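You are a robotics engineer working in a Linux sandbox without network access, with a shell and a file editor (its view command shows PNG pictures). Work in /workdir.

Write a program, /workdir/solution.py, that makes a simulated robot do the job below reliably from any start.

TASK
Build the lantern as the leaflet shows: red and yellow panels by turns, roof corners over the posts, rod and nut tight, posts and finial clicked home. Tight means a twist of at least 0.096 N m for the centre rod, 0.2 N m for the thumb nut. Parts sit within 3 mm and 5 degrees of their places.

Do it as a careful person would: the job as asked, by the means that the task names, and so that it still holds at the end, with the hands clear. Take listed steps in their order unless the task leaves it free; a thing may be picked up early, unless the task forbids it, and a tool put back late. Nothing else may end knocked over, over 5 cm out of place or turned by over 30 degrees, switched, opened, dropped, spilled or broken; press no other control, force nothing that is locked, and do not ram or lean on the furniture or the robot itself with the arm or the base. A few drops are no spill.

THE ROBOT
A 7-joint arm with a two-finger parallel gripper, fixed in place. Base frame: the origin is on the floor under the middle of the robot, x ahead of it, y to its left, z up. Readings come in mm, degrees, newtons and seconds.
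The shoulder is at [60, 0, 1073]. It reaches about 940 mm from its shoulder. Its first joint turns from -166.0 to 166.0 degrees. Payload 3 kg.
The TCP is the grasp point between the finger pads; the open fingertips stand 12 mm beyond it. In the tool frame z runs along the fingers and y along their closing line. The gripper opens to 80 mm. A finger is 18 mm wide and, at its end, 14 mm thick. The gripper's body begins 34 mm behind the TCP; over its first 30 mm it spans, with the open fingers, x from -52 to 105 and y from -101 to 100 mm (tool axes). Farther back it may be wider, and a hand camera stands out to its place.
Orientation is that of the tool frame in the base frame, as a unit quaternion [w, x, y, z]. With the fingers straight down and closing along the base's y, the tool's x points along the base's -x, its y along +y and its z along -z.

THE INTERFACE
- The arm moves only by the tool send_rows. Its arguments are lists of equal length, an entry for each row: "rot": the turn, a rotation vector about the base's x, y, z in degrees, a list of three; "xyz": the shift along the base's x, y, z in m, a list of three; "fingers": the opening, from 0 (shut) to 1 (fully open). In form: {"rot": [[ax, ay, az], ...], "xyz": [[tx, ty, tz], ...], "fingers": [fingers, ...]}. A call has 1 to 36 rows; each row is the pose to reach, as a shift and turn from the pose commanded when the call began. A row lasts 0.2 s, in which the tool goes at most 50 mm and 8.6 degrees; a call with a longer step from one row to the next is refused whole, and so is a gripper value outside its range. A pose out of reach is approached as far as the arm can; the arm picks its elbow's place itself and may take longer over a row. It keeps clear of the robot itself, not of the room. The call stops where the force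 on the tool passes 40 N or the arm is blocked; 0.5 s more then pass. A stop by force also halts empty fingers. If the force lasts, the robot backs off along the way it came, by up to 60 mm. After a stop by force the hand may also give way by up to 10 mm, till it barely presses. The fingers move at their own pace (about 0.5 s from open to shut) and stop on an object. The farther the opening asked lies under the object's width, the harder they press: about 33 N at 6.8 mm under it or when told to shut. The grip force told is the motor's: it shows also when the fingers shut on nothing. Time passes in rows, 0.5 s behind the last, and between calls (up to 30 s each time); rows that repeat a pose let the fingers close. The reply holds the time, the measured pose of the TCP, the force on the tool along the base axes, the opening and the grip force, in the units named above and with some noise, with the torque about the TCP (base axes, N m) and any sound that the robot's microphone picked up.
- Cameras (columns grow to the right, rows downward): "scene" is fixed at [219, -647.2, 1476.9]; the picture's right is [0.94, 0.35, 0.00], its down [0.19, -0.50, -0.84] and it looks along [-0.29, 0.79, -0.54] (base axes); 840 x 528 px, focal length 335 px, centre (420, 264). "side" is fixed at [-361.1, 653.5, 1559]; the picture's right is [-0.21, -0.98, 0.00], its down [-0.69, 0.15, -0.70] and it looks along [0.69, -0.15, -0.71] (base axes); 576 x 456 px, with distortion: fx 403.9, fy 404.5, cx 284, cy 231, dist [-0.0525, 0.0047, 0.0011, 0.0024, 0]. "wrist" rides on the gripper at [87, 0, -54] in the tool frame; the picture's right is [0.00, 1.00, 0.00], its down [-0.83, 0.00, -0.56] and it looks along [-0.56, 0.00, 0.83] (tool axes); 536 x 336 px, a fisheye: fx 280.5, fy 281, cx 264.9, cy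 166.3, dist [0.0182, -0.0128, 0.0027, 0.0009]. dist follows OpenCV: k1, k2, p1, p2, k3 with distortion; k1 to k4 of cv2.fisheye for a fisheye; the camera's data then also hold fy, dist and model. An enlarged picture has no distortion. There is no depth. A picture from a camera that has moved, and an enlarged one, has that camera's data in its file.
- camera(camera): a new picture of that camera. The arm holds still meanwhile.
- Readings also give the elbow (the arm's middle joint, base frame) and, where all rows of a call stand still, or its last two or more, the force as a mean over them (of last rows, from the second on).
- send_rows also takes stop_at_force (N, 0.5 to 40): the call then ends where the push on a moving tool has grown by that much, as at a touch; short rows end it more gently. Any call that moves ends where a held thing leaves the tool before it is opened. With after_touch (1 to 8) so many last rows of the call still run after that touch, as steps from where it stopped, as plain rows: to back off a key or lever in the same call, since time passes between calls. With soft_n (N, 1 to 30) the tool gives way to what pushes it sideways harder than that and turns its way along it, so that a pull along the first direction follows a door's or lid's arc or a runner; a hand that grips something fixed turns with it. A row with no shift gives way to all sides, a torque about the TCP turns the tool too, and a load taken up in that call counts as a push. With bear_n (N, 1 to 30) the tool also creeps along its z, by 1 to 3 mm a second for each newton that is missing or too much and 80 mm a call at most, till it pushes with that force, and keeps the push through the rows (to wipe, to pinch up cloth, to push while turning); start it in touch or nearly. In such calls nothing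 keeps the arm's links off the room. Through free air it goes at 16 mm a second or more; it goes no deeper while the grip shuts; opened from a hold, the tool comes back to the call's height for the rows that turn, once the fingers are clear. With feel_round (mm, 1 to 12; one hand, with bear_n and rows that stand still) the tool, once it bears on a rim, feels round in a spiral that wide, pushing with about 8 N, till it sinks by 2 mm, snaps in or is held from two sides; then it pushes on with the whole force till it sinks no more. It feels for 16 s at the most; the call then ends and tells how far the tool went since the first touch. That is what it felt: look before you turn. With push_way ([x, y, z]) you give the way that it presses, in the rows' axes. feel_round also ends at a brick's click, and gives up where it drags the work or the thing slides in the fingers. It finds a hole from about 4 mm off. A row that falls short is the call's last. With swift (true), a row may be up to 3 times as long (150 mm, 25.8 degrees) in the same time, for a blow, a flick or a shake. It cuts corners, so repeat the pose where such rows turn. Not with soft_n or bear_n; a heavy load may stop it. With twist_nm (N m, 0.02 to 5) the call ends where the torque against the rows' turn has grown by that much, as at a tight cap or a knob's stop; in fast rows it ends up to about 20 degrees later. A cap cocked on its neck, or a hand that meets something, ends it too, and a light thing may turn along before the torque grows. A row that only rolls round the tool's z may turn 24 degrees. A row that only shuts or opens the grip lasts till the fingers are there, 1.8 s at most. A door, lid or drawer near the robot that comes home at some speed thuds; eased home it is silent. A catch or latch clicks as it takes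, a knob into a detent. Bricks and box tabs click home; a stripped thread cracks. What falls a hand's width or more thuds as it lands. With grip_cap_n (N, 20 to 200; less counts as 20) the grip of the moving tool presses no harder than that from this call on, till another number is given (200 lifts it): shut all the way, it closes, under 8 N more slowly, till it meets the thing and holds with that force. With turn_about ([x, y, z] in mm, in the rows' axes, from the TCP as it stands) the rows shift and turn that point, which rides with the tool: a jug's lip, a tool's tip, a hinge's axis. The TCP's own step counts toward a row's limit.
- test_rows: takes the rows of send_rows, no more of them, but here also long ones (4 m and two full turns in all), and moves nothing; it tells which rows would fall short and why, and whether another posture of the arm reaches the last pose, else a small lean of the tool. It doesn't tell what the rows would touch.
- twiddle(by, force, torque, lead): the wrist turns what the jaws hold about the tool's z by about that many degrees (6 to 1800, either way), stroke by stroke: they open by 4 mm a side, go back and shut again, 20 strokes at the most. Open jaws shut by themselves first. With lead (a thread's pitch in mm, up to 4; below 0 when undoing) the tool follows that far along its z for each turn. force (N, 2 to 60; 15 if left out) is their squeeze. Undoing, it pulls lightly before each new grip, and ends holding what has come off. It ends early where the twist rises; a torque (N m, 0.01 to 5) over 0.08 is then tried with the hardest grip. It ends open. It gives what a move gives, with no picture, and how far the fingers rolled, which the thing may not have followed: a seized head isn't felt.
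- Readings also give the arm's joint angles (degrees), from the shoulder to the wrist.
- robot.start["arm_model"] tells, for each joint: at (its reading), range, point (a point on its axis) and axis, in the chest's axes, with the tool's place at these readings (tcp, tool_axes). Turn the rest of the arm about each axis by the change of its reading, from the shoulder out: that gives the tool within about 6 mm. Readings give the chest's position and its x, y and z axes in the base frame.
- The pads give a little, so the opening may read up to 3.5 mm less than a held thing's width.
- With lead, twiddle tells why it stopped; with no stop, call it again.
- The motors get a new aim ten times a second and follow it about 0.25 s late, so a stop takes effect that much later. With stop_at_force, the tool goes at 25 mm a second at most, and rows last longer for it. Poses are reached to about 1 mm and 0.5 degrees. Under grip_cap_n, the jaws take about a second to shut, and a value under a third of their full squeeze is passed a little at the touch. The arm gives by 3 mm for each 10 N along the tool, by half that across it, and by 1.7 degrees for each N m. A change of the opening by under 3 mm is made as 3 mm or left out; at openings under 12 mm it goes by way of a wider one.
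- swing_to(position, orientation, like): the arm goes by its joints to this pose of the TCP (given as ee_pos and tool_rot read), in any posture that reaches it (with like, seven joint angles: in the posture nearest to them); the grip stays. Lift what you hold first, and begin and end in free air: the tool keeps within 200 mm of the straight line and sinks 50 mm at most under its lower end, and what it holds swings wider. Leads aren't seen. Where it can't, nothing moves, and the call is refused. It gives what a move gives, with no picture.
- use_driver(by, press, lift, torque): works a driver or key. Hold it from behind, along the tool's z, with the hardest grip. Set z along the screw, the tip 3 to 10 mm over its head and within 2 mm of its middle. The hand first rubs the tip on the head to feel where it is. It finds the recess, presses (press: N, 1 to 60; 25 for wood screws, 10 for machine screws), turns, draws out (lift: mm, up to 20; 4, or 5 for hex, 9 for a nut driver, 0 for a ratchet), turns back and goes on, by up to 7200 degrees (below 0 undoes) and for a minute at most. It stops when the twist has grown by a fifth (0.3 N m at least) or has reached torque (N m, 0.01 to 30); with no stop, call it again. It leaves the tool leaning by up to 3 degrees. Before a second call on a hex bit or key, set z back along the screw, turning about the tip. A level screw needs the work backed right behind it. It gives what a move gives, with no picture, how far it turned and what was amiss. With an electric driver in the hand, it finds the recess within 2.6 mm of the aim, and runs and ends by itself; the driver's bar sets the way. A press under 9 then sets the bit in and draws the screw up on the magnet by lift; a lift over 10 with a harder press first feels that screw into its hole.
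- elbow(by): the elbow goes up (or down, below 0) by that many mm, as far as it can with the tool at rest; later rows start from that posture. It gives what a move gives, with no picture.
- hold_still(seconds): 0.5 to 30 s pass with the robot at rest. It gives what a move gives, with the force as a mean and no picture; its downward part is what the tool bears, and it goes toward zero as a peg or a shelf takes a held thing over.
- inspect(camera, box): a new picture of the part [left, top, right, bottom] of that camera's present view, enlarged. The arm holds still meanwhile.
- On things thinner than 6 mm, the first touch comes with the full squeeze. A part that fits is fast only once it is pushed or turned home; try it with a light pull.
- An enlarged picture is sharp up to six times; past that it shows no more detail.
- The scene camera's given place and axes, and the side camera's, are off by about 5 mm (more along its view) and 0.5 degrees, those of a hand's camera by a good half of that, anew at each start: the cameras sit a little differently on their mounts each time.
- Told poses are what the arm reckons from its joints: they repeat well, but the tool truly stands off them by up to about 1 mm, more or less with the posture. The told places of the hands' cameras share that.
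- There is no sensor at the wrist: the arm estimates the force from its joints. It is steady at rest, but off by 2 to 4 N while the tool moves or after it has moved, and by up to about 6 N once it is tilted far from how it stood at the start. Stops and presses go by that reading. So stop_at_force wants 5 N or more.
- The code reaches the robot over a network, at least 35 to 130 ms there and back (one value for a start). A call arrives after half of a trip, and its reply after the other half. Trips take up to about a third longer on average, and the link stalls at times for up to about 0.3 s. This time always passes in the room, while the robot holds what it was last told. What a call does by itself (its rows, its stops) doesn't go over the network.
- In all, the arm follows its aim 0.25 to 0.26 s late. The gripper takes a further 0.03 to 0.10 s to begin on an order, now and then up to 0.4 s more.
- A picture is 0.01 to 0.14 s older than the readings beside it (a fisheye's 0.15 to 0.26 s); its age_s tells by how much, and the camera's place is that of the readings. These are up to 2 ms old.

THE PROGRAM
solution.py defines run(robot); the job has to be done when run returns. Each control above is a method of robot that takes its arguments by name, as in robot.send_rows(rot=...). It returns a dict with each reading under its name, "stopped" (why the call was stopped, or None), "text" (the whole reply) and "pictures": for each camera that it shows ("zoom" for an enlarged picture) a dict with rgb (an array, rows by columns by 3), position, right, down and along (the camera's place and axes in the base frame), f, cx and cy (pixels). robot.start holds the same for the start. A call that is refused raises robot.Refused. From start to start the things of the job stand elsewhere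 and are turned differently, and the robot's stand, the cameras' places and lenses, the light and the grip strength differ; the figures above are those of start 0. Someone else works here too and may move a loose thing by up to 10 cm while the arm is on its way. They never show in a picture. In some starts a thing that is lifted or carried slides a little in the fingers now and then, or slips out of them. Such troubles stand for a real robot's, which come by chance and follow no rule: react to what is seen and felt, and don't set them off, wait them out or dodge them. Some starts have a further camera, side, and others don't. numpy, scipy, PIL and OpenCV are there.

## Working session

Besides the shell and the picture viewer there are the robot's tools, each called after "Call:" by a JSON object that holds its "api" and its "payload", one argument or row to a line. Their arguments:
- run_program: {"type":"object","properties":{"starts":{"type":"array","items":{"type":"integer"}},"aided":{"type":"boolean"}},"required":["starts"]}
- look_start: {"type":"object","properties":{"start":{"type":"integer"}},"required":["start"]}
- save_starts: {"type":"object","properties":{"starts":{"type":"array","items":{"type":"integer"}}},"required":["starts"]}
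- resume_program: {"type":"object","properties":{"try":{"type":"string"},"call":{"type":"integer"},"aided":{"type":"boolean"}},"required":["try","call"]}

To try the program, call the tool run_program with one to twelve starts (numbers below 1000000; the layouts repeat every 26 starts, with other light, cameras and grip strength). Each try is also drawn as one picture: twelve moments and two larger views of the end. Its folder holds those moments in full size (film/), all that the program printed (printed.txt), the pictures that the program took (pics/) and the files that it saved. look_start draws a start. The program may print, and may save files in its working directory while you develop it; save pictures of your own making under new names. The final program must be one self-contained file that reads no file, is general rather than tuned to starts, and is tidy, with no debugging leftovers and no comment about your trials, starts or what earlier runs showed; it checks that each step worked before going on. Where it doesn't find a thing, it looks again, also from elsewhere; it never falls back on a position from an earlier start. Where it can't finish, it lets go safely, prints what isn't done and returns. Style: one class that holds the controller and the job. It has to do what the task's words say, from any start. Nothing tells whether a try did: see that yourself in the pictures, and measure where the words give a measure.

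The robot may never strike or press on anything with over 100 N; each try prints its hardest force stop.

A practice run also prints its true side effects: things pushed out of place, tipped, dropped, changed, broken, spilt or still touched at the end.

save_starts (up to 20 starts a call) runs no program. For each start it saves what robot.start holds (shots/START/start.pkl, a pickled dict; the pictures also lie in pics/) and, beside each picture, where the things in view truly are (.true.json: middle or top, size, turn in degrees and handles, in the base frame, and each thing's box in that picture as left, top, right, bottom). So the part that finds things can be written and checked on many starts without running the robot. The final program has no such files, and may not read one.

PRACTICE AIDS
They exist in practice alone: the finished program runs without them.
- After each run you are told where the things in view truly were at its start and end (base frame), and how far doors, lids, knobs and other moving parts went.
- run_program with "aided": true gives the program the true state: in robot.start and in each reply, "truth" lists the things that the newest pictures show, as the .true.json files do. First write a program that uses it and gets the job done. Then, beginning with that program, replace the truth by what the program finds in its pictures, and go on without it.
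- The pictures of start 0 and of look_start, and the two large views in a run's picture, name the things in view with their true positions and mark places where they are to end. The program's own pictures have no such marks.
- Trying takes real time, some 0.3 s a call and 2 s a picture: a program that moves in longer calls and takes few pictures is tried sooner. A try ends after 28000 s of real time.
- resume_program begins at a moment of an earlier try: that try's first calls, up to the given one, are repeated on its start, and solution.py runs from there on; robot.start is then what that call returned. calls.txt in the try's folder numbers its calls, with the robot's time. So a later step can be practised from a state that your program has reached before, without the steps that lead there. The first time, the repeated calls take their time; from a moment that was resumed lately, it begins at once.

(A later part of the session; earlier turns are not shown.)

```bash
cd /workdir && sed -n 1136,1408p solution.py
```

```text
    # ------------------------------------------------------------ picking and carrying

    def loose(self, kind):
        return [thing for thing in self.things if thing.kind == kind and thing.seat is None]

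    def look_round(self, centre, radius, distance):
        """Views of a round piece of the table from three sides, taken one by one as they are wanted."""
        for yaw, lean in ((-30, -8), (50, -8), (10, 25)):
            yaw += self.dice.uniform(-30, 30) * (self.troubles > 1)
            self.travel(self.above_things(self.viewpoint(centre, yaw, lean, distance)))
            yield self.look_at(centre + radius * np.vstack([np.eye(3), -np.eye(3)]))

    def best_match(self, part, views, places, hints=()):
        """The best match for a loose part over the places: on a tray, on the table, or however it may have fallen."""
        rests = [raised(rest, -drop) for rest in self.rests(part.kind) for drop in (0, TRAY_HEIGHT)]
        resting = self.search(part.kind, views, rests, places, (3, 3, 1, 1, 1, 6), part)
        leaflet = solids_of(thing for thing in self.things if thing.kind == "leaflet")
        cloud = colour_cloud(self.colour_maps(part.kind, views, part), places + self.table * UP)
        cloud = cloud[(distances(cloud, self.solids(part)) > 0) & (distances(cloud, leaflet) > 20)][:2500]
        tumbled = attitudes(part.model, HANDLING[part.kind].topples)
        fallen = self.search(part.kind, views, tumbled, cloud, (3, 3, 3, 4, 4, 4), part, hints)
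        return fallen if fallen.score > resting.score + 0.04 else resting

    def settle(self, part, views, start):
        """The best fit of a part. Most likely it stands or lies level, but it may also be tilted
        otherwise than it seemed, lie farther along, or lie the other way round."""
        middle, axes = moved(start, part.model.middle), np.vstack([start[:3, :3].T, -start[:3, :3].T])
        upmost, across = axes[axes[:, 2].argmax()], unit(np.cross(UP, start[:3, 2]))
        level = turned(start, middle, np.degrees(np.cross(upmost, UP)) * (upmost[2] > 0.996))
        fits = [(0.06, self.fit(views, part, level, (1.5, 1.5, 1, 0.3, 0.3, 2), about=pose(middle)))]
        starts = [start]
        if tilt_of(start) > 10:
            starts += [turned(start, middle, angle * across) for angle in (-24, -12, 12, 24, 180)]
        if self.troubles:
            starts += [one @ pose(share * part.model.middle)
                       for one in starts[::5] for share in (-0.3, -0.15, 0.15, 0.3)]
        fits += [(0, self.fit(views, part, one, (2, 2, 3, 3, 3, 3), about=pose(middle))) for one in starts]
        for _ in range(20 if self.troubles else 0):
            best = max(fits, key=lambda entry: entry[0] + entry[1].support)[1].pose
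            hop = pose(self.dice.normal(0, 4, 3)) @ turned(best, middle, self.dice.normal(0, 9, 3))
            fits.append((0, self.fit(views, part, hop, (2, 2, 3, 3, 3, 3), about=pose(middle))))
        return max(fits, key=lambda entry: entry[0] + entry[1].support)[1]

    def measure_loose(self, part, where):
        """Looks closely for a loose part at about this pose and measures it. False where it isn't there."""
        centre, lean = moved(where, part.model.middle), 1.5 * HANDLING[part.kind].racked
        looks = self.look_round(centre, part.model.radius + (25 if self.troubles else 12), 250)
        views = [next(looks), next(looks)]
        places = grid(12, 3) + centre * (1, 1, 0)
        found = self.search(part.kind, views, self.rests(part.kind), places, (3, 3, 1, lean, lean, 6), part)
        if self.troubles or found.score < 0.45:
            views += looks
            found = self.best_match(part, views, grid(24, 3) + centre * (1, 1, 0), [where])
        if found.score < 0.25:
            return False
        found = self.settle(part, views, found.pose)
        if found.support < 0.55:
            return False
        part.pose = found.pose
        if HANDLING[part.kind].topples == 90 and tilt_of(part.pose) > 90:
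            part.pose = end_over_end(part)
        return True

    def locate(self, part):
        """Finds a loose part anew: where it was, or else ever farther round."""
        if self.measure_loose(part, part.pose):
            return
        centre, refuted = moved(part.pose, part.model.middle), []
        for reach, distance in ((130, 330), (330, 430), (900, None)):
            if distance:
                views = list(self.look_round(centre, reach + part.model.radius, distance))
            else:
                views = [self.table_view(side, -5) for side in (42, 21, 0, -19, -38)]
            places = self.table_places(views, centre, reach)
            for _ in range(2):
                found = self.best_match(part, views, places[distances(places, refuted) > 0])
                if found.score < 0.2:
                    break
                if self.measure_loose(part, found.pose):
                    return
                refuted.append(drum(25, -1, 1, moved(found.pose, part.model.middle) * (1, 1, 0)))
        raise RuntimeError(f"the {part.kind} was not found")

    def seatings(self, part, way, where, grasp, slack):
        """The ways to turn the part, where it is to go, that leave the hand room, as (cost, spin)."""
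        return self.stances(part, where, grasp, way.hover, way.width + 8, 140 if way.twist else 20, slack)

    def plan(self, part, way, goals):
        """A spin and a grasp of the part that suit both where it is and one of the goals, and that goal."""
        for slack in (0, 2):
            options = []
            for cost, grasp in way.grasps:
                picks = self.stances(part, part.pose, grasp, way.lift, way.width + way.spare, slack=slack)[:4]
                cost += self.dice.uniform(0, 3 * max(self.troubles - 1, 0))
                for goal in goals if picks else []:
                    options += [(cost + a + b, grasp, pick, goal @ spin(put))
                                for b, put in self.seatings(part, way, goal, grasp, slack)[:8] for a, pick in picks]
            for _, grasp, pick, goal in sorted(options, key=lambda option: option[0])[:50]:
                there, home = part.pose @ spin(pick) @ grasp, goal @ grasp
                lifted = raised(there, way.lift)
                if self.can_pass([lifted, there, lifted, raised(home, way.hover), raised(home, -5)]):
                    return spin(pick), grasp, goal
        return None

    def pick(self, part, way, turn, grasp):
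        """Takes the part and lifts it; the hand comes and goes as steeply as the fingers' faces allow.
        Where the fingers land on a low edge beside it time and again, they take it from that height."""
        self.way, self.opening = way, way.width + way.spare
        closing = (part.pose @ turn @ grasp)[:3, 1]
        up = unit(UP - closing[2] * closing)
        self.travel(self.in_reach(pose(50 * up) @ part.pose @ turn @ grasp))
        view = self.look_at(moved(part.pose, part.model.skin))
        lean = 0.6 if way.racked else 0.1
        found = self.fit([view], part, part.pose, (2, 2, 0.3, lean, lean, 1.5))
        if found.support < 0.45:
            raise RuntimeError(f"the {part.kind} is not where it was")
        part.pose = self.origin = found.pose @ turn
        there = part.pose @ grasp
        self.move(pose(30 * up) @ there)
        if self.move(there, stop_at_force=12) and way.dip:
            self.move(raised(there, -way.dip), 0.7, stop_at_force=7)
        short = self.tool[2, 3] - there[2, 3]
        if short > 3 + TRAY_HEIGHT * bool(self.felt):
            self.felt += placed(there, fingers(self.opening)[::2])
            self.move(pose(30 * up) @ there)
            raise RuntimeError(f"the fingers met something at the {part.kind}")
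        if short > 3:
            there = pose(self.tool[:3, 3] - there[:3, 3]) @ there
            self.move(there)
        self.grip(0)
        self.held, self.hold, self.clicked = part, inv(self.tool) @ part.pose, False
        self.hold[1, 3] -= moved(self.hold, grasp[:3, 3])[1]
        self.check_grip()
        if not self.move(pose(way.lift * up) @ there, 15, stop_at_force=20):
            raise RuntimeError(f"the {part.kind} is stuck")
        self.check_grip()
        self.felt = []

    def check_grip(self):
        width = self.way.width
        if self.width < 1.5:
            self.lose()
        if not max(width - 4, width / 2) < self.width < width + 2.5:
            raise RuntimeError(f"the {self.held.kind} is badly held")

    def measure_hold(self):
        """Measures how the held part sits in the fingers, where it may have slid or turned."""
        self.check_grip()
        part, held, tall = self.held, self.tool @ self.hold, self.held.model.middle[2] > 60
        views = [self.look_at(moved(held, part.model.skin), 12)]
        if tall:
            views.append(self.look_at(held[None, :3, 3]))
        turns = [(0, angle, 0) for angle in (0, -5, 5, -10, 10, -16, 16, -23, 23)]
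        turns += [(0, 0, angle) for angle in (-9, 9, -18, 18) if part.kind == "roof"]
        spread = (1.5, 0.4, 3, 0.3, 2, 4 if part.kind == "roof" else 0.3)

        def merit(found):
            """A big slip is unlikely, and most of all one that keeps the foot on its line of sight."""
            change = inv(self.tool) @ found.pose @ inv(self.hold)
            shift = change[:3, 3] @ self.hold[:3, :3]
            foot, sight = (found.pose - held)[:3, 3], unit((held - views[0].camera)[:3, 3])
            unseen = max(abs(foot @ sight) - 4.5 * norm(np.cross(foot, sight)) - 1.5, 0)
            return found.support - 0.006 * (norm(turn_of(change)) + norm(shift * (1, 1, 0.6))) - 0.025 * unseen

        fits = []
        for slide in (0, 7, 14, 21) if tall else (0, 4, 8):
            starts = [self.tool @ pose(turn=turn) @ self.hold @ pose(-slide * UP) for turn in turns]
            fits += [self.fit(views, part, start, spread, about=self.tool) for start in starts]
            best = max(fits, key=merit)
            if merit(best) > 0.92:
                break
        if best.support < 0.5:
            raise RuntimeError(f"the {part.kind} has shifted in the fingers")
        part.pose, self.hold = best.pose, inv(self.tool) @ best.pose

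    def free_spots(self, part, rests):
        """The poses in which the part could rest on the bare table before the base."""
        goals = [spot @ rest for spot in self.spots for rest in rests]
        return [goal for goal in goals if self.clearance(moved(goal, part.model.skin), self.solids(part)) > 18]

    def put_down(self, where):
        """Lowers the held part by feel till it stands at about this pose, lets go and draws back."""
        there = where @ inv(self.hold)
        if apart(there, self.tool) > 1.5 or norm(turn_of(there @ inv(self.tool))) > 1:
            self.travel(raised(there, 45))
        self.move(raised(there, -35), 2, stop_at_force=8)
        self.check_grip()
        self.held.pose, self.held = where, None
        self.grip(self.way.width + 12)
        self.move(self.aim @ pose(-45 * UP), 15)

    def handy_spots(self, part, regrasp):
        """The poses on the table that are best for what is to follow the regrasp."""
        goals, way = self.free_spots(part, regrasp.rests), regrasp.then
        if way is None:
            return goals
        costs = [min((cost + extra for extra, grasp in way.grasps[::3]
                      for cost, _ in self.stances(part, goal, grasp, way.lift, way.width + way.spare)), default=np.inf)
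                 for goal in goals]
        return [goals[k] for k in np.argsort(costs)[:6] if costs[k] < np.inf]

    def reposition(self, part, regrasp, goals):
        """Takes the part and puts it down in one of the poses. False where the arm finds no way."""
        choice = self.plan(part, regrasp.way, goals)
        if choice is None:
            return False
        turn, grasp, goal = choice
        self.pick(part, regrasp.way, turn, grasp)
        if part.kind in PANELS and tilt_of(goal) < 5:
            self.travel(raised(goal @ inv(self.hold), 45))
            self.measure_hold()
        self.put_down(goal)
        return True

    def rescue(self, part):
        """Brings a part that has fallen over a step nearer to standing upright in the clear."""
        ends = [part.pose, end_over_end(part)] if HANDLING[part.kind].topples == 90 else [part.pose]
        for regrasp in RESCUES.get(part.kind, []):
            goals = self.handy_spots(part, regrasp)
            for part.pose in ends:
                if self.reposition(part, regrasp, goals):
                    return
        self.nudge(part)

    def pushes(self, part):
        """The ways to push a part along the ground toward free room, as (cost, the tool's pose, its shift)."""
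        points, middle = moved(part.pose, part.model.skin), moved(part.pose, part.model.middle)
        solids = self.solids(part)
        tip = SimpleNamespace(model=SimpleNamespace(spins=range(0, 360, 30), skin=np.zeros((1, 3))))
        for angle, length in product(bearing(part.pose[:3, 2]) + np.arange(0, 360, 45), (80, 40)):
            track = pose((*middle[:2], points[:, 2].min()), (0, 0, angle))
            ahead = heading(angle)
            rooms = [self.clearance(points + share * length * ahead, solids) for share in (0.3, 0.6, 1)]
            end = moved(inv(self.spots[0]) @ track, (length, 0, 0))
            if min(rooms) < -2 or end[0] < -20:
                continue
            merit = rooms[-1] / 3 - norm(end) / 25 + self.dice.uniform(0, 3)
            along, across, _ = moved(inv(track), points).T
            for side, (extra, grasp) in product((0, -7, 7), PUSHERS):
                start = track @ pose((along[np.abs(across - side) < 16].min() - 22, side, 0))
                for cost, turn in self.stances(tip, start, grasp, 50, 0):
                    yield cost + extra + abs(side) / 7 - merit, start @ spin(turn) @ grasp, (length + 10) * ahead

    def nudge(self, part):
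        """Pushes a part that can't be taken where it lies, with the fingers shut."""
        solids = self.solids(part)
        for _, start, shift in sorted(self.pushes(part), key=lambda push: push[0]):
            end = pose(shift) @ start
            rooms = (min(self.clearance(moved(tool, hand_skin(0)), solids), self.wrist_room(tool, solids))
                     for tool in self.path(start, end, 8) + self.path(end, raised(end, 150), 20))
            if all(room > 1.5 for room in rooms) and self.can_pass([raised(start, 50), start, end, raised(end, 50)]):
                self.grip(0)
                self.travel(raised(start, 50))
                if self.move(start, stop_at_force=8):
                    self.move(end, stop_at_force=14)
                    self.move(pose(-4 * unit(shift)) @ self.aim)
                    part.pose = pose((self.aim - start)[:3, 3]) @ part.pose
                else:
                    self.felt += placed(start, fingers(0)[::2])
                return self.rise(50)
        raise RuntimeError(f"the arm finds no way to take the {part.kind}")

    def turn_over(self, part):
        """Stands the nut, which lies upside down, on its rim and lays it down on its other face."""
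        self.locate(part)
        part.pose = end_over_end(part)
        on_rim = self.reposition(part, FACE_TO_RIM, self.handy_spots(part, FACE_TO_RIM))
        self.no_thread, top = False, part.pose[:3, 2]
        if on_rim:
            self.locate(part)
            if part.pose[:3, 2] @ top < 0:
                part.pose = end_over_end(part)
            self.reposition(part, RIM_TO_FACE, self.handy_spots(part, RIM_TO_FACE))
```

```bash
cd /workdir && cat src/b2_handling.py; sed -n 716,960p solution.py
```

```text
# ---------------------------------------------------------------- how each part is handled

def handling(width, grasps, hover=45, gates=(), pitch=(0, 0), guides=("base",), spare=14, lift=30, aside=0,
             racked=False, twist=0.0, clicks=False, topples=110, dip=0):
    """How a kind of part is taken and fitted.

    width: between the fingers; spare: the opening beyond that; grasps: (cost, the tool's pose on the part);
    racked: whether a rack holds it; lift: to get it free; guides: the built parts that show its seat;
    aside: how far it has to be held out of their way; hover: above its seat, clear of them;
    gates: heights that it only gets below once it is in line; pitch: between tries at a gate, along
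    and across the fingers; twist: the torque that makes it tight; clicks: whether it clicks home;
    topples: the greatest tilt at which it is looked for after a fall, 90 where both ends are alike;
    dip: how far the fingertips feel for the ground under it."""
    return SimpleNamespace(**locals())


def end_over_end(part):
    """The part's pose with its ends exchanged."""
    return turned(part.pose, moved(part.pose, part.model.middle), 180 * part.pose[:3, 0])


def axial_grasps(height, leans, back=0, cost=0.1):
    return [(cost * abs(lean), hand_pose(height * UP, 0, lean) @ pose(-back * UP)) for lean in leans]


def lying_grasps(heights, leans, thickness, yaw=0):
    """Grasps across a part that lies on the ground, with the fingertips just clear of that. The heights,
    and the leans from its axis, are given best first; the camera may be on either side."""
    grasps = []
    for rank, lean in enumerate(leans):
        cosine, sine, _ = np.abs(heading(lean))
        back = 12 + (9 * cosine + 1 - thickness / 2) / sine
        grasps += [(rank + place, hand_pose(height * UP, yaw, side * lean) @ pose(-back * UP))
                   for place, height in enumerate(heights) for side in (1, -1)]
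    return grasps


def tilted_rests(kind, tilt, roll=90):
    """The ways to put a kind of part down at the origin at a tilt, other than with its top along x."""
    model = SHAPES[kind]
    rest = pose(turn=(0, tilt, 0)) @ spin(roll) @ pose(-model.middle)
    return [pose(-moved(rest, model.skin)[:, 2].min() * UP, (0, 0, angle)) @ rest for angle in range(60, 301, 30)]


def regrasp(width, grasps, rests, then=None, dip=0):
    """A way to take a part, the poses in which to put it on the table, and the way to take it from there."""
    return SimpleNamespace(way=handling(width, grasps, spare=min(11, 80 - width), dip=dip), rests=rests, then=then)


def stand_up(kind, width, heights, thickness=None, yaw=0, dip=0):
    """Takes a fallen part high up and stands it on the table."""
    grasps = lying_grasps(heights, (64, 52, 76), thickness or width, yaw)
    return regrasp(width, grasps, [spin(angle) for angle in ((0, 45, 135) if yaw else (0,))], HANDLING[kind], dip)


def lay_out(kind, width, heights, thickness=None, yaw=0, dip=0):
    """Takes a fallen part wherever there is room and lays it so that it can be stood up."""
    grasps = lying_grasps(heights, (90, 105, 75, 120, 60, 135), thickness or width, yaw)
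    return regrasp(width, grasps, tilted_rests(kind, 90), STANDING[kind].way, dip)


def face_grasps(heights, leans):
    """Grasps of a panel by its faces, near a long edge."""
    return [(rank + place, hand_pose((-side * 18, 0, height), 0, side * lean))
            for rank, lean in enumerate(leans) for place, height in enumerate(heights) for side in (1, -1)]


PANEL_GRASPS = [(0.1 * abs(lean) + 2 * (height - 124), hand_pose((-np.sign(lean) * 13, 0, height), 0, lean))
                for lean in (-32, -24, 24, 32) for height in (124, 128)]
PANEL_HANDLING = handling(4, PANEL_GRASPS, 30, [15], (1.0, 0.8), racked=True, topples=90)
HANDLING = {
    "rod": handling(8, axial_grasps(180, (0, 6, 12), cost=0.5), 30, [9.8], (1.2, 1.0),
                    lift=36, racked=True, twist=0.096),
    "lamp": handling(36, axial_grasps(65, (55, -64), 3), 212, [194, 103], (3, 3), spare=18, aside=170),
    "post": handling(15, axial_grasps(122, (0, 10, 20, 30, 38, -10, -20, -30)), 35, [14.5], (1.5, 1.0),
                     spare=12, racked=True, clicks=True),
    "red panel": PANEL_HANDLING,
    "yellow panel": PANEL_HANDLING,
    "frame": handling(10.5, [(0, hand_pose((40, 0, 13)))], 96, [80, 6.5], (1.5, 1.5),
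                      ("post", "rod"), aside=170, topples=40),
    "roof": handling(30.5, [(0, hand_pose(46 * UP, yaw)) for yaw in (0, 30)], 86, [35.5, 13], (0.7, 0.7),
                     ("frame", "rod"), spare=18, aside=270, topples=40),
    "nut": handling(29, axial_grasps(13.5, (0,)), 44, [22], (0.7, 0.55), ("roof", "rod"), twist=0.2, topples=90),
    "finial": handling(23, axial_grasps(22, (0, 20, -20, 38, -38, 48, -48, 58, -58), 6), 30, [6], (0.7, 0.7),
                       ("roof", "rod", "nut"), clicks=True),
}
PANELS = ("red panel", "yellow panel")
STANDING = {
    "rod": stand_up("rod", 15.5, (80, 100, 60)),
    "lamp": stand_up("lamp", 36, (55,)),
    "post": stand_up("post", 15, (110, 90, 65)),
    "finial": stand_up("finial", 22.5, (22,)),
    **{kind: stand_up(kind, 56, (110, 90, 70), 4, 90, dip=5) for kind in PANELS},
}
EDGE_TO_FOOT = regrasp(4, face_grasps((115, 100), (70, 50)), [spin(angle) for angle in (0, 45, 135)], PANEL_HANDLING)
RIM_TO_FACE = regrasp(29, axial_grasps(6.5, (55, 65, 45), 5), tilted_rests("nut", 30))
FACE_TO_RIM = regrasp(29, [(0, hand_pose(11.3 * UP, 0, 135) @ pose((9, 0, -12)))],
                      tilted_rests("nut", 103), RIM_TO_FACE.way)
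LAMP_BY_ITS_ENDS = regrasp(74.5, [(0, pose((0, 10, 37.2), (-90, 0, 0)) @ hand_pose((0, 0, 0)))],
                           tilted_rests("lamp", 90), STANDING["lamp"].way)
# What to do with a part that has fallen over, best first.
RESCUES = {
    "rod": [STANDING["rod"], lay_out("rod", 15.5, (80, 60, 100, 40, 20, 8)),
            lay_out("rod", 7.6, (128, 150, 185), 15.5)],
    "lamp": [STANDING["lamp"], lay_out("lamp", 36, (40, 55, 28, 66)), LAMP_BY_ITS_ENDS],
    "post": [STANDING["post"], lay_out("post", 15, (70, 90, 50, 110, 30, 125, 12))],
    "nut": [RIM_TO_FACE],
    "finial": [STANDING["finial"], lay_out("finial", 22.5, (22,))],
    **{kind: [EDGE_TO_FOOT, STANDING[kind], lay_out(kind, 56, (66, 90, 42, 114, 18), 4, 90, dip=5),
              regrasp(4, face_grasps((66, 94, 38, 120, 12), (90, 65, 115, 40, 140)),
                      tilted_rests(kind, 90, 0), EDGE_TO_FOOT.way)]
       for kind in PANELS},
}
# The shut fingers, to push with, just clear of the ground at the origin.
PUSHERS = [(0.03 * abs(lean), hand_pose((1.5 + 9 * abs(heading(lean)[1])) * UP, 0, lean) @ pose(-12 * UP))
           for lean in (0, -18, -34)]

# The leaflet's steps: each kind of part and its seats on the base.
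GROOVE = pose((GROOVE_CIRCLE, 0, 16), (0, 0, 90))
STEPS = [
    ("rod", [pose(BASE_HEIGHT * UP)]),
    ("lamp", [pose(BASE_HEIGHT * UP)]),
    ("post", [pose(SOCKET_CIRCLE * heading(angle) + 16 * UP) for angle in CORNERS]),
    ("red panel", [spin(angle) @ GROOVE for angle in (30, 150, 270)]),
    ("yellow panel", [spin(angle) @ GROOVE for angle in (90, 210, 330)]),
    ("frame", [pose(150.4 * UP)]),
    ("roof", [pose(160.7 * UP)]),
    ("nut", [pose(208.7 * UP)]),
    ("finial", [pose(224.3 * UP)]),
]
THREAD_LEAD = 1.25
THREAD_LENGTH = 7.5
# Where to try a part that lands on a rim, in units of its pitch, nearest first.
NEAR_TRIES = np.array([radius * heading(angle) for radius, angles in (
    (0, [0]), (1, [0, 180, 60, 240, 120, 300]), (2, [0, 180]), (1.8, [30, 210, 150, 330, 90, 270]),
    (3, [0, 180]), (2.7, [20, 200, 160, 340, 60, 240, 120, 300])) for angle in angles])


    """Drives the arm and builds the lantern. A step that goes wrong raises RuntimeError."""

    def __init__(self, robot):
        self.robot = robot
        self.shoulder = np.add(robot.start["chest position"], robot.start["arm_model"]["point"][1])
        self.mount = np.eye(4)
        self.cast = np.zeros(2)
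        self.table = None
        self.base = None
        self.spots = []
        self.things = []
        self.racks = []
        self.felt = []
        self.held = None
        self.hold = None
        self.way = None
        self.origin = None
        self.roof_grip = None
        self.roof_allowance = 0.5  # The nut drags the roof round a little as it comes tight.
        self.clicked = False
        self.no_thread = False
        self.troubles = 0
        self.dice = np.random.default_rng(0)
        self.to_do = [kind for kind, seats in STEPS for _ in seats]
        self.read(robot.start)
        self.aim = self.tool
        self.opening = 80.0
        self.wide_view = self.view_of(robot.start["pictures"]["wrist"])

    # ------------------------------------------------------------ moving

    def read(self, reply):
        w, x, y, z = reply["tool_rot"]
        self.tool = pose(reply["ee_pos"], Rotation.from_quat([x, y, z, w]).as_rotvec(degrees=True))
        self.width, self.joints = reply["gripper_width"], reply["joint angles"]
        self.clicked = self.clicked or any(sound in (reply.get("heard") or "") for sound in ("snap", "click"))
        self.reply = reply
        return reply

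    def rows(self, poses):
        return dict(rot=[turn_of(goal @ inv(self.aim)).tolist() for goal in poses],
                    xyz=[((goal - self.aim)[:3, 3] / 1000).tolist() for goal in poses],
                    fingers=[float(np.clip(self.opening / 80, 0, 1))] * len(poses))

    def send(self, poses, **options):
        """Sends the tool through the poses. False where it was stopped or fell short."""
        for first in range(0, len(poses), 21):
            chunk = poses[first:first + 21]
            reply = self.read(self.robot.send_rows(**self.rows(chunk), **options))
            if reply["stopped"] or "short" in reply["text"]:
                self.aim = self.tool
                if self.held and "left the tool" in reply["text"]:
                    self.lose()
                return False
            self.aim = chunk[-1]
        return True

    def lose(self):
        """Notes that the held part has gone from the fingers; it is taken to be right below them."""
        part, self.held, where = self.held, None, self.tool @ self.hold
        part.pose = raised(where, self.table + TRAY_HEIGHT - moved(where, part.model.skin)[:, 2].min())
        self.opening = self.way.width + 10
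        raise RuntimeError(f"the {part.kind} slipped out of the fingers")

    def posture(self, tool):
        """The tool's turn about the vertical from straight ahead of the arm, and its lean."""
        relative = spin(-bearing(tool[:3, 3] - self.shoulder)) @ tool @ inv(hand_pose((0, 0, 0)))
        *_, z, w = Rotation.from_matrix(relative[:3, :3]).as_quat()
        yaw = (2 * np.degrees(np.arctan2(z, w)) + 135) % 360 - 135
        return np.array([*turn_of(relative @ spin(-yaw))[:2], yaw])

    def path(self, start, goal, step=40.0, turn_step=7.0):
        """Poses along a straight line, turning the way that keeps the last joint in its range."""
        first, last = self.posture(start), self.posture(goal)
        way = (goal - start)[:3, 3]
        line_points = start[:3, 3] - self.shoulder + np.linspace(0, 1, 11)[:, None] * way
        sweep = 10 * np.abs(np.diff(bearing(line_points.T))).max()
        count = int(max(norm(way) / step, (norm(last - first) + sweep) / turn_step)) + 1
        poses = []
        for share in np.arange(1, count + 1) / count:
            at, (*lean, yaw) = start[:3, 3] + share * way, first + share * (last - first)
            outward = pose(at, (0, 0, bearing(at - self.shoulder)))
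            poses.append(outward @ pose(turn=(*lean, 0)) @ hand_pose((0, 0, 0), yaw))
        return poses

    def move(self, goal, step=40.0, **options):
        return self.send(self.path(self.aim, goal, step) + [goal], **options)

    def grip(self, opening):
        self.opening = opening
        self.send([self.aim] * 4)

    def climb(self, height):
        """Goes straight up toward a height, leaning the fingers outward where the wrist needs it."""
        for _ in range(int((height - self.aim[2, 3]) / 50)):
            across = heading(bearing(self.aim[:3, 3] - self.shoulder) - 90)
            leaning = (turned(self.aim, self.aim[:3, 3], lean * across) for lean in (0, 8, 16, 24))
            steps = (self.in_reach(raised(tool, 50)) for tool in leaning)
            step = next((step for step in steps if self.can_pass([step])), None)
            if step is None:
                return
            self.move(step, 15, stop_at_force=12)

    def unwind(self, thoroughly=True):
        """Over many moves the joints wind up against each other; this swings them back, high up."""
        _, _, upper_arm, _, forearm, wrist, _ = self.joints
        if abs(upper_arm) > 70 or thoroughly and (abs(upper_arm) > 45 or abs(forearm) > 75 or wrist < 0):
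            azimuth = bearing(self.tool[:3, 3] - self.shoulder)
            goal = self.high_pose(azimuth)
            if self.can_pass(self.route(goal)):
                self.travel(goal)
            else:
                self.climb(goal[2, 3])
            x, y, z, w = Rotation.from_matrix(goal[:3, :3]).as_quat()
            self.read(self.robot.swing_to(position=goal[:3, 3].tolist(), orientation=[w, x, y, z],
                                          like=[azimuth, -15, 0, 120, 0, 75, 0]))
            self.aim = self.tool

    def stretch(self, tool):
        """How far the wrist is from the shoulder."""
        arm = (tool[:3, 3] - self.shoulder) @ tool[:3, :3]
        return np.hypot(arm[2] - WRIST_HEIGHT, norm(arm[:2]) - WRIST_OFFSET)

    def cramped(self, tool):
        """Whether the wrist is too near the robot's own column."""
        return norm((moved(tool, -WRIST_HEIGHT * UP) - self.shoulder)[:2]) < LEAST_RADIUS

    def in_reach(self, tool):
        """The pose, drawn toward the robot or away from it as far as the arm needs."""
        outward = 3 * heading(bearing(tool[:3, 3] - self.shoulder))
        while self.stretch(tool) > FULL_STRETCH and norm(tool[:2, 3] - self.shoulder[:2]) > 400:
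            tool = pose(-outward) @ tool
        while self.cramped(tool):
            tool = pose(outward) @ tool
        return tool

    def can_pass(self, waypoints):
        """Whether the arm's joints can follow the waypoints from where it is."""
        poses = [step for start, goal in zip([self.aim, *waypoints], waypoints)
                 for step in self.path(start, goal, 400, 60)]
        return "would fall short" not in self.robot.test_rows(**self.rows(poses[:36]))

    # ------------------------------------------------------------ keeping clear

    def solids(self, *without):
        """The racks and all things but those named and the one held."""
        things = [thing for thing in self.things if not any(thing is other for other in (*without, self.held))]
        return self.racks + solids_of(things)

    @staticmethod
    def clearance(points, solids, ground=-np.inf, most=30.0):
        """How far the points keep from the solids and from the ground, up to a limit."""
        low, high = points.min(0) - most, points.max(0) + most
        least = min(most, low[2] + most - ground)
        for solid in solids:
            middle, extent = solid[0][:3, 3], np.abs(solid[0][:3, :3]) @ solid[1]
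            if (middle + extent > low).all() and (middle - extent < high).all():
                near = points[(np.abs(points - middle) < extent + most).all(1)]
                least = min(least, distances(near, [solid]).min(initial=most))
        return least

    def wrist_room(self, tool, solids):
        """How far the wrist keeps from the solids. It stands out from the tool's axis toward the raised elbow."""
        arm, span = moved(tool, -WRIST_HEIGHT * UP) - self.shoulder, min(self.stretch(tool), FULL_STRETCH)
        slope = np.degrees(np.arccos((span ** 2 + FOREARM ** 2 - UPPER_ARM ** 2) / (2 * span * FOREARM))) + 12
        forearm = moved(pose(turn=slope * unit(np.cross(UP, arm))), arm) @ tool[:3, :3]
        centres = moved(tool @ spin(bearing(-forearm)), WRIST_BALLS)
        return self.clearance(centres, solids, most=30 + WRIST_RADIUS) - WRIST_RADIUS

    def above_things(self, tool):
        """The pose, raised as far as the empty hand needs to be well clear."""
        while self.clearance(moved(tool, hand_skin(80)), self.solids(), self.table) < 25:
            tool = self.in_reach(raised(tool, 15))
        return tool

    def route(self, goal):
        """Waypoints to the goal through free air: straight, or else over the things, as low as may be."""
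        load = hand_skin(max(self.opening, self.width))
        if self.held:
            load = np.vstack([load, moved(self.hold, self.held.model.skin)])
        solids, ground = self.solids(), self.table + TRAY_HEIGHT

        def room(tool):
            return min(self.clearance(moved(tool, load), solids, ground), self.wrist_room(tool, solids))

        def clear(start, end, margin):
            return all(room(tool) >= margin for tool in self.path(start, end, 12))

        start = self.aim
        if clear(start, goal, 18):
            return [goal]
        for margin in (8, 2, -2):
            for height in np.arange(max(start[2, 3], goal[2, 3]), self.table + 520, 20):
                up, over = (self.in_reach(raised(end, height - end[2, 3])) for end in (start, goal))
                if (min(room(up), room(over)) >= 18 and clear(start, up, min(margin, room(start) - 1))
                        and clear(over, goal, min(margin, room(goal) - 1)) and clear(up, over, 18)):
                    return [up, over, goal]
        raise RuntimeError("there is no clear way")

    def travel(self, goal):
        """Goes to the goal through free air. With a part, or after trouble, it goes down among the things by feel."""
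        waypoints = self.route(goal) if self.table else [goal]
        if (self.held or self.troubles) and len(waypoints) > 1 and waypoints[-2][2, 3] > goal[2, 3] + 5:
            self.pass_through(waypoints[:-1])
            if not self.move(goal, 10, stop_at_force=12):
                raise RuntimeError(f"the {self.held.kind if self.held else 'hand'} met something")
        else:
            self.pass_through(waypoints)

    def pass_through(self, waypoints):
        goal = waypoints[-1]
        poses = [step for start, end in zip([self.aim, *waypoints], waypoints)
                 for step in [*self.path(start, end), end]]
        if not self.send(poses + [goal]):
            raise RuntimeError("the arm did not get through")
        if norm((self.tool - goal)[:3, 3]) > 1.5 or norm(turn_of(self.tool @ inv(goal))) > 1:
            self.aim = self.tool
            self.move(goal)

    def stances(self, part, where, grasp, rise, opening, best_yaw=20, slack=0):
        """The usable tool poses for a grasp of the part at a pose, as (cost, spin), best first."""
        solids, options = self.solids(part), []
        ground = min(moved(where, part.model.skin)[:, 2].min(), self.table + TRAY_HEIGHT)
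        for angle in part.model.spins:
            tool = where @ spin(angle) @ grasp
            lean_side, lean_out, yaw = self.posture(tool)
            stretch = max(self.stretch(tool), self.stretch(raised(tool, rise))) - slack
            lean = np.hypot(lean_side, lean_out) - slack
            too_near = self.stretch(tool) < LEAST_STRETCH or (self.cramped(tool) and not slack)
            if too_near or stretch > FULL_STRETCH or lean > 80 or not -105 < yaw < 195:
                continue
            hand = moved(tool, hand_skin(opening))
            room = min(self.clearance(hand, solids), self.wrist_room(tool, solids)) + slack
            for height in (25, 50, 80, 120):
                if self.troubles and room > 1.5:
                    room = min(room, self.clearance(hand + height * UP, solids) + slack)
            arm_room = self.clearance(moved(tool, ARM_SKIN), [], ground) + slack
            if room > 1.5 and arm_room > 8 and moved(tool, skin(fingers(opening), 30))[:, 2].min() + slack > ground:
                strain = 3 * ramp(stretch, 685, FULL_STRETCH) + abs(yaw - best_yaw) / 100
                doubt = 6 - self.clearance(hand, self.felt, most=12) / 2
                options.append((40 / min(room, 15) + 40 / arm_room + strain + doubt, angle))
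        return sorted(options)

    # ------------------------------------------------------------ looking
```

```bash
cd /workdir && cat mock.py; ls; cat mk.sh build.sh; cat src/z_dev.py | head -150
```

```text
import sys,pickle,time,traceback
from lantern import *
import lantern as LN
from lay import truth
np.set_printoptions(precision=1,suppress=True,linewidth=200)
class Robot:
    class Refused(Exception): pass
    def __init__(s,k):
        s.start=pickle.load(open(f'shots/{k}/start.pkl','rb')); s.T=hand_pose(s.start['ee_pos']); w,x,y,z=s.start['tool_rot']; s.T[:3,:3]=Rotation.from_quat([x,y,z,w]).as_matrix(); s.w=80; s.rows=0; s.calls=0; s.b=None; s.worst={}; s.tw=0
    def out(s,**k):
        x,y,z,w=Rotation.from_matrix(s.T[:3,:3]).as_quat(); s.calls+=1
        return dict(**{'joint angles':[0]*7},ee_pos=s.T[:3,3].copy(),tool_rot=[w,x,y,z],gripper_width=s.w,stopped=None,text='',**k)
    def send_rows(s,rot,xyz,fingers,**k):
        assert len(rot)<=36; T0=s.T.copy(); b=s.b
        for r,x in list(zip(rot,xyz))[:6 if k.get('stop_at_force')==33 else 99]:
            T=pose(turn=r)@T0; T[:3,3]=T0[:3,3]+1000*np.array(x)
            assert norm((T-s.T)[:3,3])<=50 and norm(turn_of(T@inv(s.T)))<=8.6,(norm((T-s.T)[:3,3]),norm(turn_of(T@inv(s.T))))
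            s.T=T; s.rows+=1
            p=b.posture(T); rad=norm((T[:3,3]-b.shoulder)[:2])
            for key,val in (('stretch',b.stretch(T)),('-stretch',-b.stretch(T)),('-rad',-norm((moved(T,-207*UP)-b.shoulder)[:2])),('yaw',p[2]),('-yaw',-p[2])):
                if val>s.worst.get(key,(-1e9,))[0]: s.worst[key]=(round(val),b.now)
            if b.table and s.rows%2:
                c=b.clearance(moved(T,ARM_SKIN),b.solids(),b.table+8)
                if -c>s.worst.get('-room',(-1e9,))[0]: s.worst['-room']=(round(-c),b.now,[f.name for f in traceback.extract_stack()][3:-1],p.round())
        s.w=max(fingers[-1]*80,b.way.width-.5 if b.way else 0)
        return s.out(heard='snap' if k.get('stop_at_force')==33 else None)
    def test_rows(s,**k): return 'x'
    def twiddle(s,by,**k):
        r=s.out(**{'fingers rolled':20}); r['stopped']='the twist'; return r
class B(LanternBuilder):
    now='start'
    def look(s): return SimpleNamespace(tool=s.tool,camera=s.tool@LENS)
    def look_at(s,points,margin=8):
        w=SimpleNamespace(**{**vars(s.wide_view),'camera':s.tool@LENS}); sh=within(w,project(w,points)).mean()
        if sh<s.seen.get(s.now,1): s.seen[s.now]=round(float(sh),2)
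        return s.look()
    def fit(s,views,thing,start,spread,parts=(),**o): return SimpleNamespace(pose=start,support=0.9,seen=1,mount=np.eye(4))
    def search(s,kind,v,r,p,sp,part): return SimpleNamespace(pose=part.pose,score=1)
    def settle(s,part,views,start): return SimpleNamespace(pose=start,support=1)
    def roof_turn(s):
        LanternBuilder.roof_turn(s); s.n=getattr(s,'n',0)+1; return 4 if s.n in(1,3) else -4.5 if s.n==5 else s.roof_allowance
    def stroke(s,*a): s.bump=3; return LanternBuilder.stroke(s,*a)
    bump=0
    def send(s,*a,**k):
        r=LanternBuilder.send(s,*a,**k); s.tool=raised(s.tool,s.bump); s.bump=0; return r
    def stances(s,*a,**k):
        if k.get('slack')==2: s.notes.append('SLACK '+s.now)
        return LanternBuilder.stances(s,*a,**k)
    def fill(s,kind,seat):
        s.now=kind; LanternBuilder.fill(s,kind,seat)
    def lower(s,home,height,*a,**k): return max(LanternBuilder.lower(s,home,height,*a,**k),7 if s.way.twist else 0)
    def present(s,*a):
        r=LanternBuilder.present(s,*a)
        if s.now in('finial','lamp','rod'): s.notes.append('%s %s'%(s.now,s.posture(s.home(r)).round()))
        return r
    def find_base(s):
        T=truth(s.k); s.table=740.
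        def add(kind,P): s.things.append(SimpleNamespace(kind=kind,model=SHAPES[kind],pose=P,seat=None)); return s.things[-1]
        g=lambda n:[t for t in T if n in t['name']]
        P=lambda t,z:pose(t['centre'][:2]+[z],(0,0,t['yaw']))
        s.base=add('base',P(g('base')[0],740)); s.base.seat=np.eye(4); s.spots=[pose(s.base.pose[:3,3],(0,0,s.ahead()))@pose((-150,y,0)) for y in (0,-45,45,-90,90)]
        for kind,n,z in (('rod','rod',748),('lamp','lamp',748),('frame','frame',755),('roof','lantern roof',748),('nut','nut',748)): add(kind,P(g(n)[0],z))
        s.racks+=placed(s.loose('rod')[0].pose,SHAPES['rod'].rack)
        for row,n in (('post row','post'),('panel row','panel')):
            L=sorted(g(n),key=lambda t:norm(np.array(t['centre'][:2])-s.loose('rod')[0].pose[:2,3])); C=np.array([t['centre'] for t in L],float); a=bearing(C[-1]-C[0])-90
            if n=='post': C=C[0]+np.arange(6)[:,None]*50*unit(C[-1]-C[0]); L=[dict(centre=list(c)) for c in C]
            if len(L)<6: raise SystemExit('short row %d'%len(L))
            R=pose([*C.mean(0)[:2],748],(0,0,a)); s.racks+=placed(R,SHAPES[row].rack)
            for t in L: add('post' if n=='post' else t['name'],pose(t['centre'][:2]+[748],(0,0,a)))
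        t=g('finial')[0]; add('finial',pose(t['centre'],(0,0,t['yaw']))@pose(turn=(0,t['tilt'],0))@pose(-16.5*UP))
        s.lift=s.things[-1]
    def survey(s,kinds): pass
for k in map(int,sys.argv[1:]) if __name__=='__main__' else []:
    t=time.time(); r=Robot(k); b=B(r); b.k=k; r.b=b; b.seen={}; b.notes=[]
    try: b.build()
    except SystemExit as e: print(k,e); continue
    except Exception: print(traceback.format_exc()[-500:])
    print(k,r.worst,{a:v for a,v in b.seen.items() if v<0.6},*[n for n in dict.fromkeys(b.notes) if 'SLACK' in n],'%.0fs'%(time.time()-t),flush=True)
__pycache__
build.sh
cand_061.py
cs.py
dbg.py
dev.py
ed.py
fk.py
good_045.py
good_055.py
good_058.py
good_061.py
lantern.py
lay.py
lg
log.txt
m1.txt
m2.txt
mk.sh
mock.py
mock2.py
mont.py
p1.py
pf.py
pics
probe.py
prof.py
runs
shots
show.py
sm
sm2
solution.py
src
src_042
src_044
src_045
src_050
src_055
src_058
src_061
src_mid
src_old
start0
t1.py
t10.py
t11.py
t12.py
t13.py
t14.py
t15.py
t16.py
t17.py
t18.py
t19.py
t2.py
t20.py
t21.py
t22.py
t23.py
t24.py
t25.py
t26.py
t27.py
t28.py
t29.py
t3.py
t30.py
t4.py
t5.py
t6.py
t7.py
t8.py
t9.py
v
vis.py
# usage: mk.sh 'python code for run body'
cd /workdir && bash build.sh && { cat dbg.py; printf 'def run(robot):\n    %s\n' "${1:-devrun(robot)}"; } > solution.py
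cd /workdir && cat src/a_geo.py src/b_shapes.py src/b2_handling.py src/c_sight.py src/d_class.py src/e_job.py src/f_steps.py src/g_run.py > lantern.py
cat lantern.py src/z_dev.py > dbg.py; python3 -c "import dbg"


# ================= development only
import pickle,time,traceback,sys,builtins
np.set_printoptions(precision=2,suppress=True,linewidth=200)
LOGF=[None]
def log(*a):
    if LOGF[0] is None: LOGF[0]=open('log.txt','w')
    builtins.print(*a,file=LOGF[0],flush=True)
QUIET=[0]
def print(*a):
    log('!!',*a)
    if not QUIET[0]: builtins.print(*a)
def draw(v,items,others=()):
    im=np.ascontiguousarray(np.clip((v.image[:,:,::-1]/255.)**0.7*255,0,255).astype(np.uint8))
    for m,T in items:
        P=moved(T,outline(m,moved(inv(T),v.camera[:3,3]))[:,:3]); P=P[~hidden(v.camera[:3,3],P,[*placed(T,m.solids),*v.hand,*others])]
        for p in project(v,P):
            if np.all(np.abs(p)<5000): cv2.circle(im,tuple(int(a) for a in p*16),12,(0,255,0),-1,cv2.LINE_AA,4)
    return im
def p6(T): return '[%s | %s]'%(' '.join('%.1f'%a for a in T[:3,3]),' '.join('%.1f'%a for a in turn_of(T)))
class Counted:
    def __init__(s,r,n=0): s.r=r; s.n=n; s.start=r.start; s.Refused=r.Refused; s.spent={}; s.truth=r.start.get('truth'); s.known={}; s.quiet=set()
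    def __getattr__(s,name):
        f=getattr(s.r,name)
        def g(**k):
            s.n+=1; t=time.time(); o=f(**k); s.spent[name]=s.spent.get(name,0)+time.time()-t
            if o.get('truth'): s.truth=o['truth']
            odd=[l for l in o['text'].split('\n') if not l.startswith(('t:','joints allow','ee_pos','tool_rot','ft_force','torque','gripper_w','grip_f','joint an','elbow','chest','mean force','every row','stops so far','picture','The picture'))]
            if odd and name not in('camera','inspect'): log('   #%d %s %s: %s'%(s.n,name,{a:b for a,b in k.items() if a not in('rot','xyz','fingers')},' / '.join(odd)[:300]))
            if 'ee_pos' in o: s.trace.write('%d %s t%.1f %s w%.1f g%.0f F%s J%s %s\n'%(s.n,name,o['t'],o['ee_pos'],o['gripper_width'],o['grip_force'],o['ft_force'],[round(a) for a in o['joint angles']],{a:b for a,b in k.items() if a not in('rot','xyz','fingers')} or '')); s.trace.flush()
            return o
        return g
NAMES={'roof':'lantern roof','base':'lantern base','lantern':'lantern base'}
class Dev(LanternBuilder):
    def __init__(s,robot,state=None):
        s.k=0; s.t0=time.time(); s.step=0; s.skip=0
        if state is None: LanternBuilder.__init__(s,Counted(robot))
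        else:
            d=pickle.load(open('/workdir/runs/%s/%s.pkl'%state,'rb')); s.__dict__.update(d); s.robot=Counted(robot,d['calls']); s.reply=robot.start
            for t in s.things: t.model=SHAPES.get(t.kind,t.model)
            if 'to_do' not in d: s.step-=1
            s.clicked=False; s.felt=[]; s.no_thread=False; s.to_do=[k for k,S in STEPS for _ in S]; s.origin=d.get('origin'); s.joints=robot.start['joint angles']; s.way=d.get('way'); s.troubles=0; s.dice=np.random.default_rng(0); s.roof_grip=d.get('roof_grip'); s.roof_allowance=0.5
            if 'spots' not in d: s.spots=[pose(s.base.pose[:3,3],(0,0,s.ahead()))@pose((-150,y,0)) for y in (0,-45,45,-90,90)]
        s.robot.trace=open('trace.txt','w')
    def save(s,name):
        d={k:v for k,v in s.__dict__.items() if k not in('robot','reply','t0')}; d['calls']=s.robot.n
        w=d['wide_view']; d['wide_view']=SimpleNamespace(**{**vars(w),'image':np.zeros(w.image.shape[:2]+(1,),np.uint8),'edges':None})
        pickle.dump(d,open(name+'.pkl','wb')); log('== saved',name,'call',s.robot.n,'real %.0f s'%(time.time()-s.t0),'sim',s.reply.get('t'),{k:round(v) for k,v in s.robot.spent.items()})
    def true(s,kind,T,model):
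        key=NAMES.get(kind,kind); c=moved(T,(0,0,23) if key=='lantern base' else model.middle)
        L=sorted([t for t in (s.robot.truth or []) if key in t['name']],key=lambda t:norm(np.array(t['centre'])-c))
        return 'true-fit %s tilt %d/%.1f yaw %d'%((np.array(L[0]['centre'])-c).round(1),L[0]['tilt'],tilt_of(T),L[0]['yaw']) if L else ''
    def view_of(s,picture):
        v=LanternBuilder.view_of(s,picture); v.n=s.robot.n; return v
    def look_at(s,*a,**k):
        v=LanternBuilder.look_at(s,*a,**k)
        if s.robot.truth: open('truth.txt','a').write('%d %s\n'%(s.robot.n,[(t['name'],t['centre'],t['yaw'],t['tilt']) for t in s.robot.truth]))
        return v
    batch=None
    def fit(s,views,thing,start,spread,parts=(),**o):
        f=LanternBuilder.fit(s,views,thing,start,spread,parts,**o); rec=(views,SimpleNamespace(**{**vars(thing),'pose':start}),thing is s.held,spread,o,f,s.solids(thing,*parts)+(placed(s.tool@s.hold,s.held.model.solids) if s.held and s.held is not thing else []))
        if s.batch is None: s.record(*rec)
        else: s.batch.append(rec)
        return f
    def record(s,views,thing,held,spread,o,f,oth,extra=''):
        s.k+=1; A=o.get('about',pose(thing.pose[:3,3])); d=inv(A)@f.pose@inv(thing.pose)@A
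        log(' fit%d #%d %s%s q=%.2f seen %.2f'%(s.k,s.robot.n,thing.kind,' held' if held else '',f.support,f.seen),'d',p6(d),extra,s.true(thing.kind,f.pose,thing.model))
        im=draw(views[0],[(thing.model,f.pose)],oth); cv2.putText(im,'%d %s %.2f'%(s.k,thing.kind,f.support),(4,30),0,0.5,(0,255,255),1); cv2.imwrite('fit%03d.jpg'%s.k,im)
        pickle.dump(dict(views=[SimpleNamespace(**{**v.__dict__,'image':None,'edges':None}) for v in views],kind=thing.kind,model=thing.model if thing.kind=='lantern' else None,pose=thing.pose,spread=spread,o=o,others=oth,result=f.pose),open('fit%03d.pkl'%s.k,'wb'))
    def measure_hold(s):
        s.batch=[]; old=s.hold
        try: LanternBuilder.measure_hold(s)
        finally:
            B,s.batch=s.batch,None
            if B:
                f=next((b[5] for b in B if s.held and b[5].pose is s.held.pose),max((b[5] for b in B),key=lambda f:f.support))
                s.record(*B[0][:5],f,B[0][6],'foot %s first %.2f'%((s.hold-old)[:3,3].round(1),B[0][5].support))
    def settle(s,part,views,start):
        s.batch=[]; r=LanternBuilder.settle(s,part,views,start); B,s.batch=s.batch,None
        k=next((i for i,b in enumerate(B) if b[5] is r),0); s.record(*B[k],'settle %d of %s'%(k,' '.join('%.2f'%b[5].support for b in B))); return r
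    def measure_lantern(s,way,spread,reach=0,**k):
        old,s.batch=s.batch,[]
        try: return LanternBuilder.measure_lantern(s,way,spread,reach,**k)
        finally:
            B,s.batch=s.batch,old
            if B: s.record(*max(B,key=lambda b:b[5].support*ramp(b[5].seen,0,0.2)),'WIDE' if reach else '')
    def roof_turn(s):
        s.batch=[]; r=None
        try:
            r=LanternBuilder.roof_turn(s)
            if s.fake and sys._getframe(1).f_code.co_name=='fasten': s.fake=0; log('!! FAKE TURN'); return -4.5
            return r
        finally:
            B,s.batch=s.batch,None; y={t['name']:t['yaw'] for t in s.robot.truth or []}
            if B: s.record(*max(B,key=lambda b:b[5].support))
            log(' ROOF TURN',r and round(r,1),'true',(y['lantern roof']-y['lantern base']+30)%60-30 if 'lantern roof' in y and 'lantern base' in y else None)
    drop=0; fake=0
    def pass_through(s,waypoints):
        if s.drop and s.held:
            s.drop-=1; P=[step for a,b in zip([s.aim,*waypoints],waypoints) for step in s.path(a,b)]
            n=min(len(P)-1,1+int(np.random.default_rng(s.robot.n).uniform(0.1,1.0)*len(P))); s.send(P[:n]); s.opening=s.way.width+14; s.send(P[n-1:n+2]+[P[min(n+1,len(P)-1)]]*6)
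            log('!! DEV DROP'); log(' from',p6(s.tool@s.hold)); s.lose()
        LanternBuilder.pass_through(s,waypoints)
    quick=False
    def unwind(s,thoroughly=True):
        if s.quick and s.troubles>3: raise KeyError('enough')
        j=s.joints; LanternBuilder.unwind(s,thoroughly); log(' joints',[round(a) for a in j],*(['UNWOUND',[round(a) for a in s.joints]] if s.joints is not j else []))
    def put_down(s,where):
        LanternBuilder.put_down(s,where); log(' put down #%d'%s.robot.n,p6(where),s.posture(s.aim).round())
    def search(s,kind,views,*a,**k):
        t=time.process_time(); b=LanternBuilder.search(s,kind,views,*a,**k); s.k+=1
        log(' search%d'%s.k,'#%d'%s.robot.n,kind,'%.2f'%b.score,p6(b.pose) if b.pose is not None else None,s.true(kind,b.pose,b.model) if b.pose is not None else '','%.1fs'%(time.process_time()-t))
        cv2.imwrite('fit%03d.jpg'%s.k,draw(views[-1],[(b.model,b.pose)] if b.pose is not None else []))
        pickle.dump(dict(views=[SimpleNamespace(**{**v.__dict__,'image':None,'edges':None}) for v in views],kind=kind,result=b.pose,others=s.solids()),open('fit%03d.pkl'%s.k,'wb'))
        return b
    def plan(s,part,way,goals):
        t=time.process_time(); n=s.robot.n; r=LanternBuilder.plan(s,part,way,goals); P=r and part.pose@r[0]@r[1]
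        log(' plan',part.kind,'H' if way is HANDLING[part.kind] else ([r.way is way for r in RESCUES[part.kind]]+[True]).index(True),*(['pick',s.posture(P).round(),'%.0f'%s.stretch(P)] if r else ['NONE']),'tests',s.robot.n-n,'%.1fs'%(time.process_time()-t)); return r
    def present(s,*a):
        r=LanternBuilder.present(s,*a); H=s.home(r); log(' put',s.posture(H).round(),'%.0f'%s.stretch(H)); return r
    def press_home(s,part):
        log('!! PRESS',*s.lows); s.lows=[]; LanternBuilder.press_home(s,part)
    def pick(s,*a):
        s.current=a[0]; r=LanternBuilder.pick(s,*a); log(' picked #%d w %.1f g %.0f'%(s.robot.n,s.width,s.reply['grip_force']))
        if s.drop_low:
            s.drop=s.drop_low=0; g=np.random.default_rng(s.robot.n); T=pose(g.normal(0,2,3)*(1,1,0)+(0,0,4))@turned(s.aim,s.aim[:3,3],g.normal(0,2.5,3)); s.move(T); s.grip(s.way.width+10)
            log('!! DEV DROP LOW'); s.lose()
        return r
    drop_low=0; drop_late=0
    def suit_arm(s,seat):
        if s.drop_late: s.drop,s.drop_late=1,0
        return LanternBuilder.suit_arm(s,seat)
    def nudge(s,part):
        p=part.pose; log('!! NUDGE',part.kind); LanternBuilder.nudge(s,part); log(' nudged #%d'%s.robot.n,(part.pose-p)[:3,3].round(),s.posture(s.aim).round())
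    def turn_over(s,part):
        log('!! TURN OVER'); LanternBuilder.turn_over(s,part)
    def lower(s,home,height,*a,**k):
        h=LanternBuilder.lower(s,home,height,*a,**k); s.lows.append('%.1f>%.1f'%(height,h)); return h
    lows=[]
    def enter(s,home,gate,tries):
        s.lows=[]; n=s.robot.n
        try: h=LanternBuilder.enter(s,home,gate,tries); log(' entered #%d gate %s at'%(s.robot.n,gate),((h-home)[:3,3]@np.array([np.cross(UP,unit(home[:3,1]*(1,1,0))),unit(home[:3,1]*(1,1,0))]).T).round(1),'calls',s.robot.n-n,*[l for l in s.lows[1:] if l.startswith('%.1f>'%(gate-2.7))]); return h
        except RuntimeError: log(' not entered',gate,*s.lows); raise
        finally: s.lows=[]
    def confirm(s,part,*a):
        log(' lows',*s.lows); s.lows=[]; return LanternBuilder.confirm(s,part,*a)
    def fill(s,kind,seat):
        if any(t.kind==kind and t.seat is not None and apart(t.seat,seat)<5 for t in s.things): return
        s.save('step%02d'%(s.step+1)); s.step+=1; log('--- step',s.step,kind,'at',p6(seat)); LanternBuilder.fill(s,kind,seat)
```

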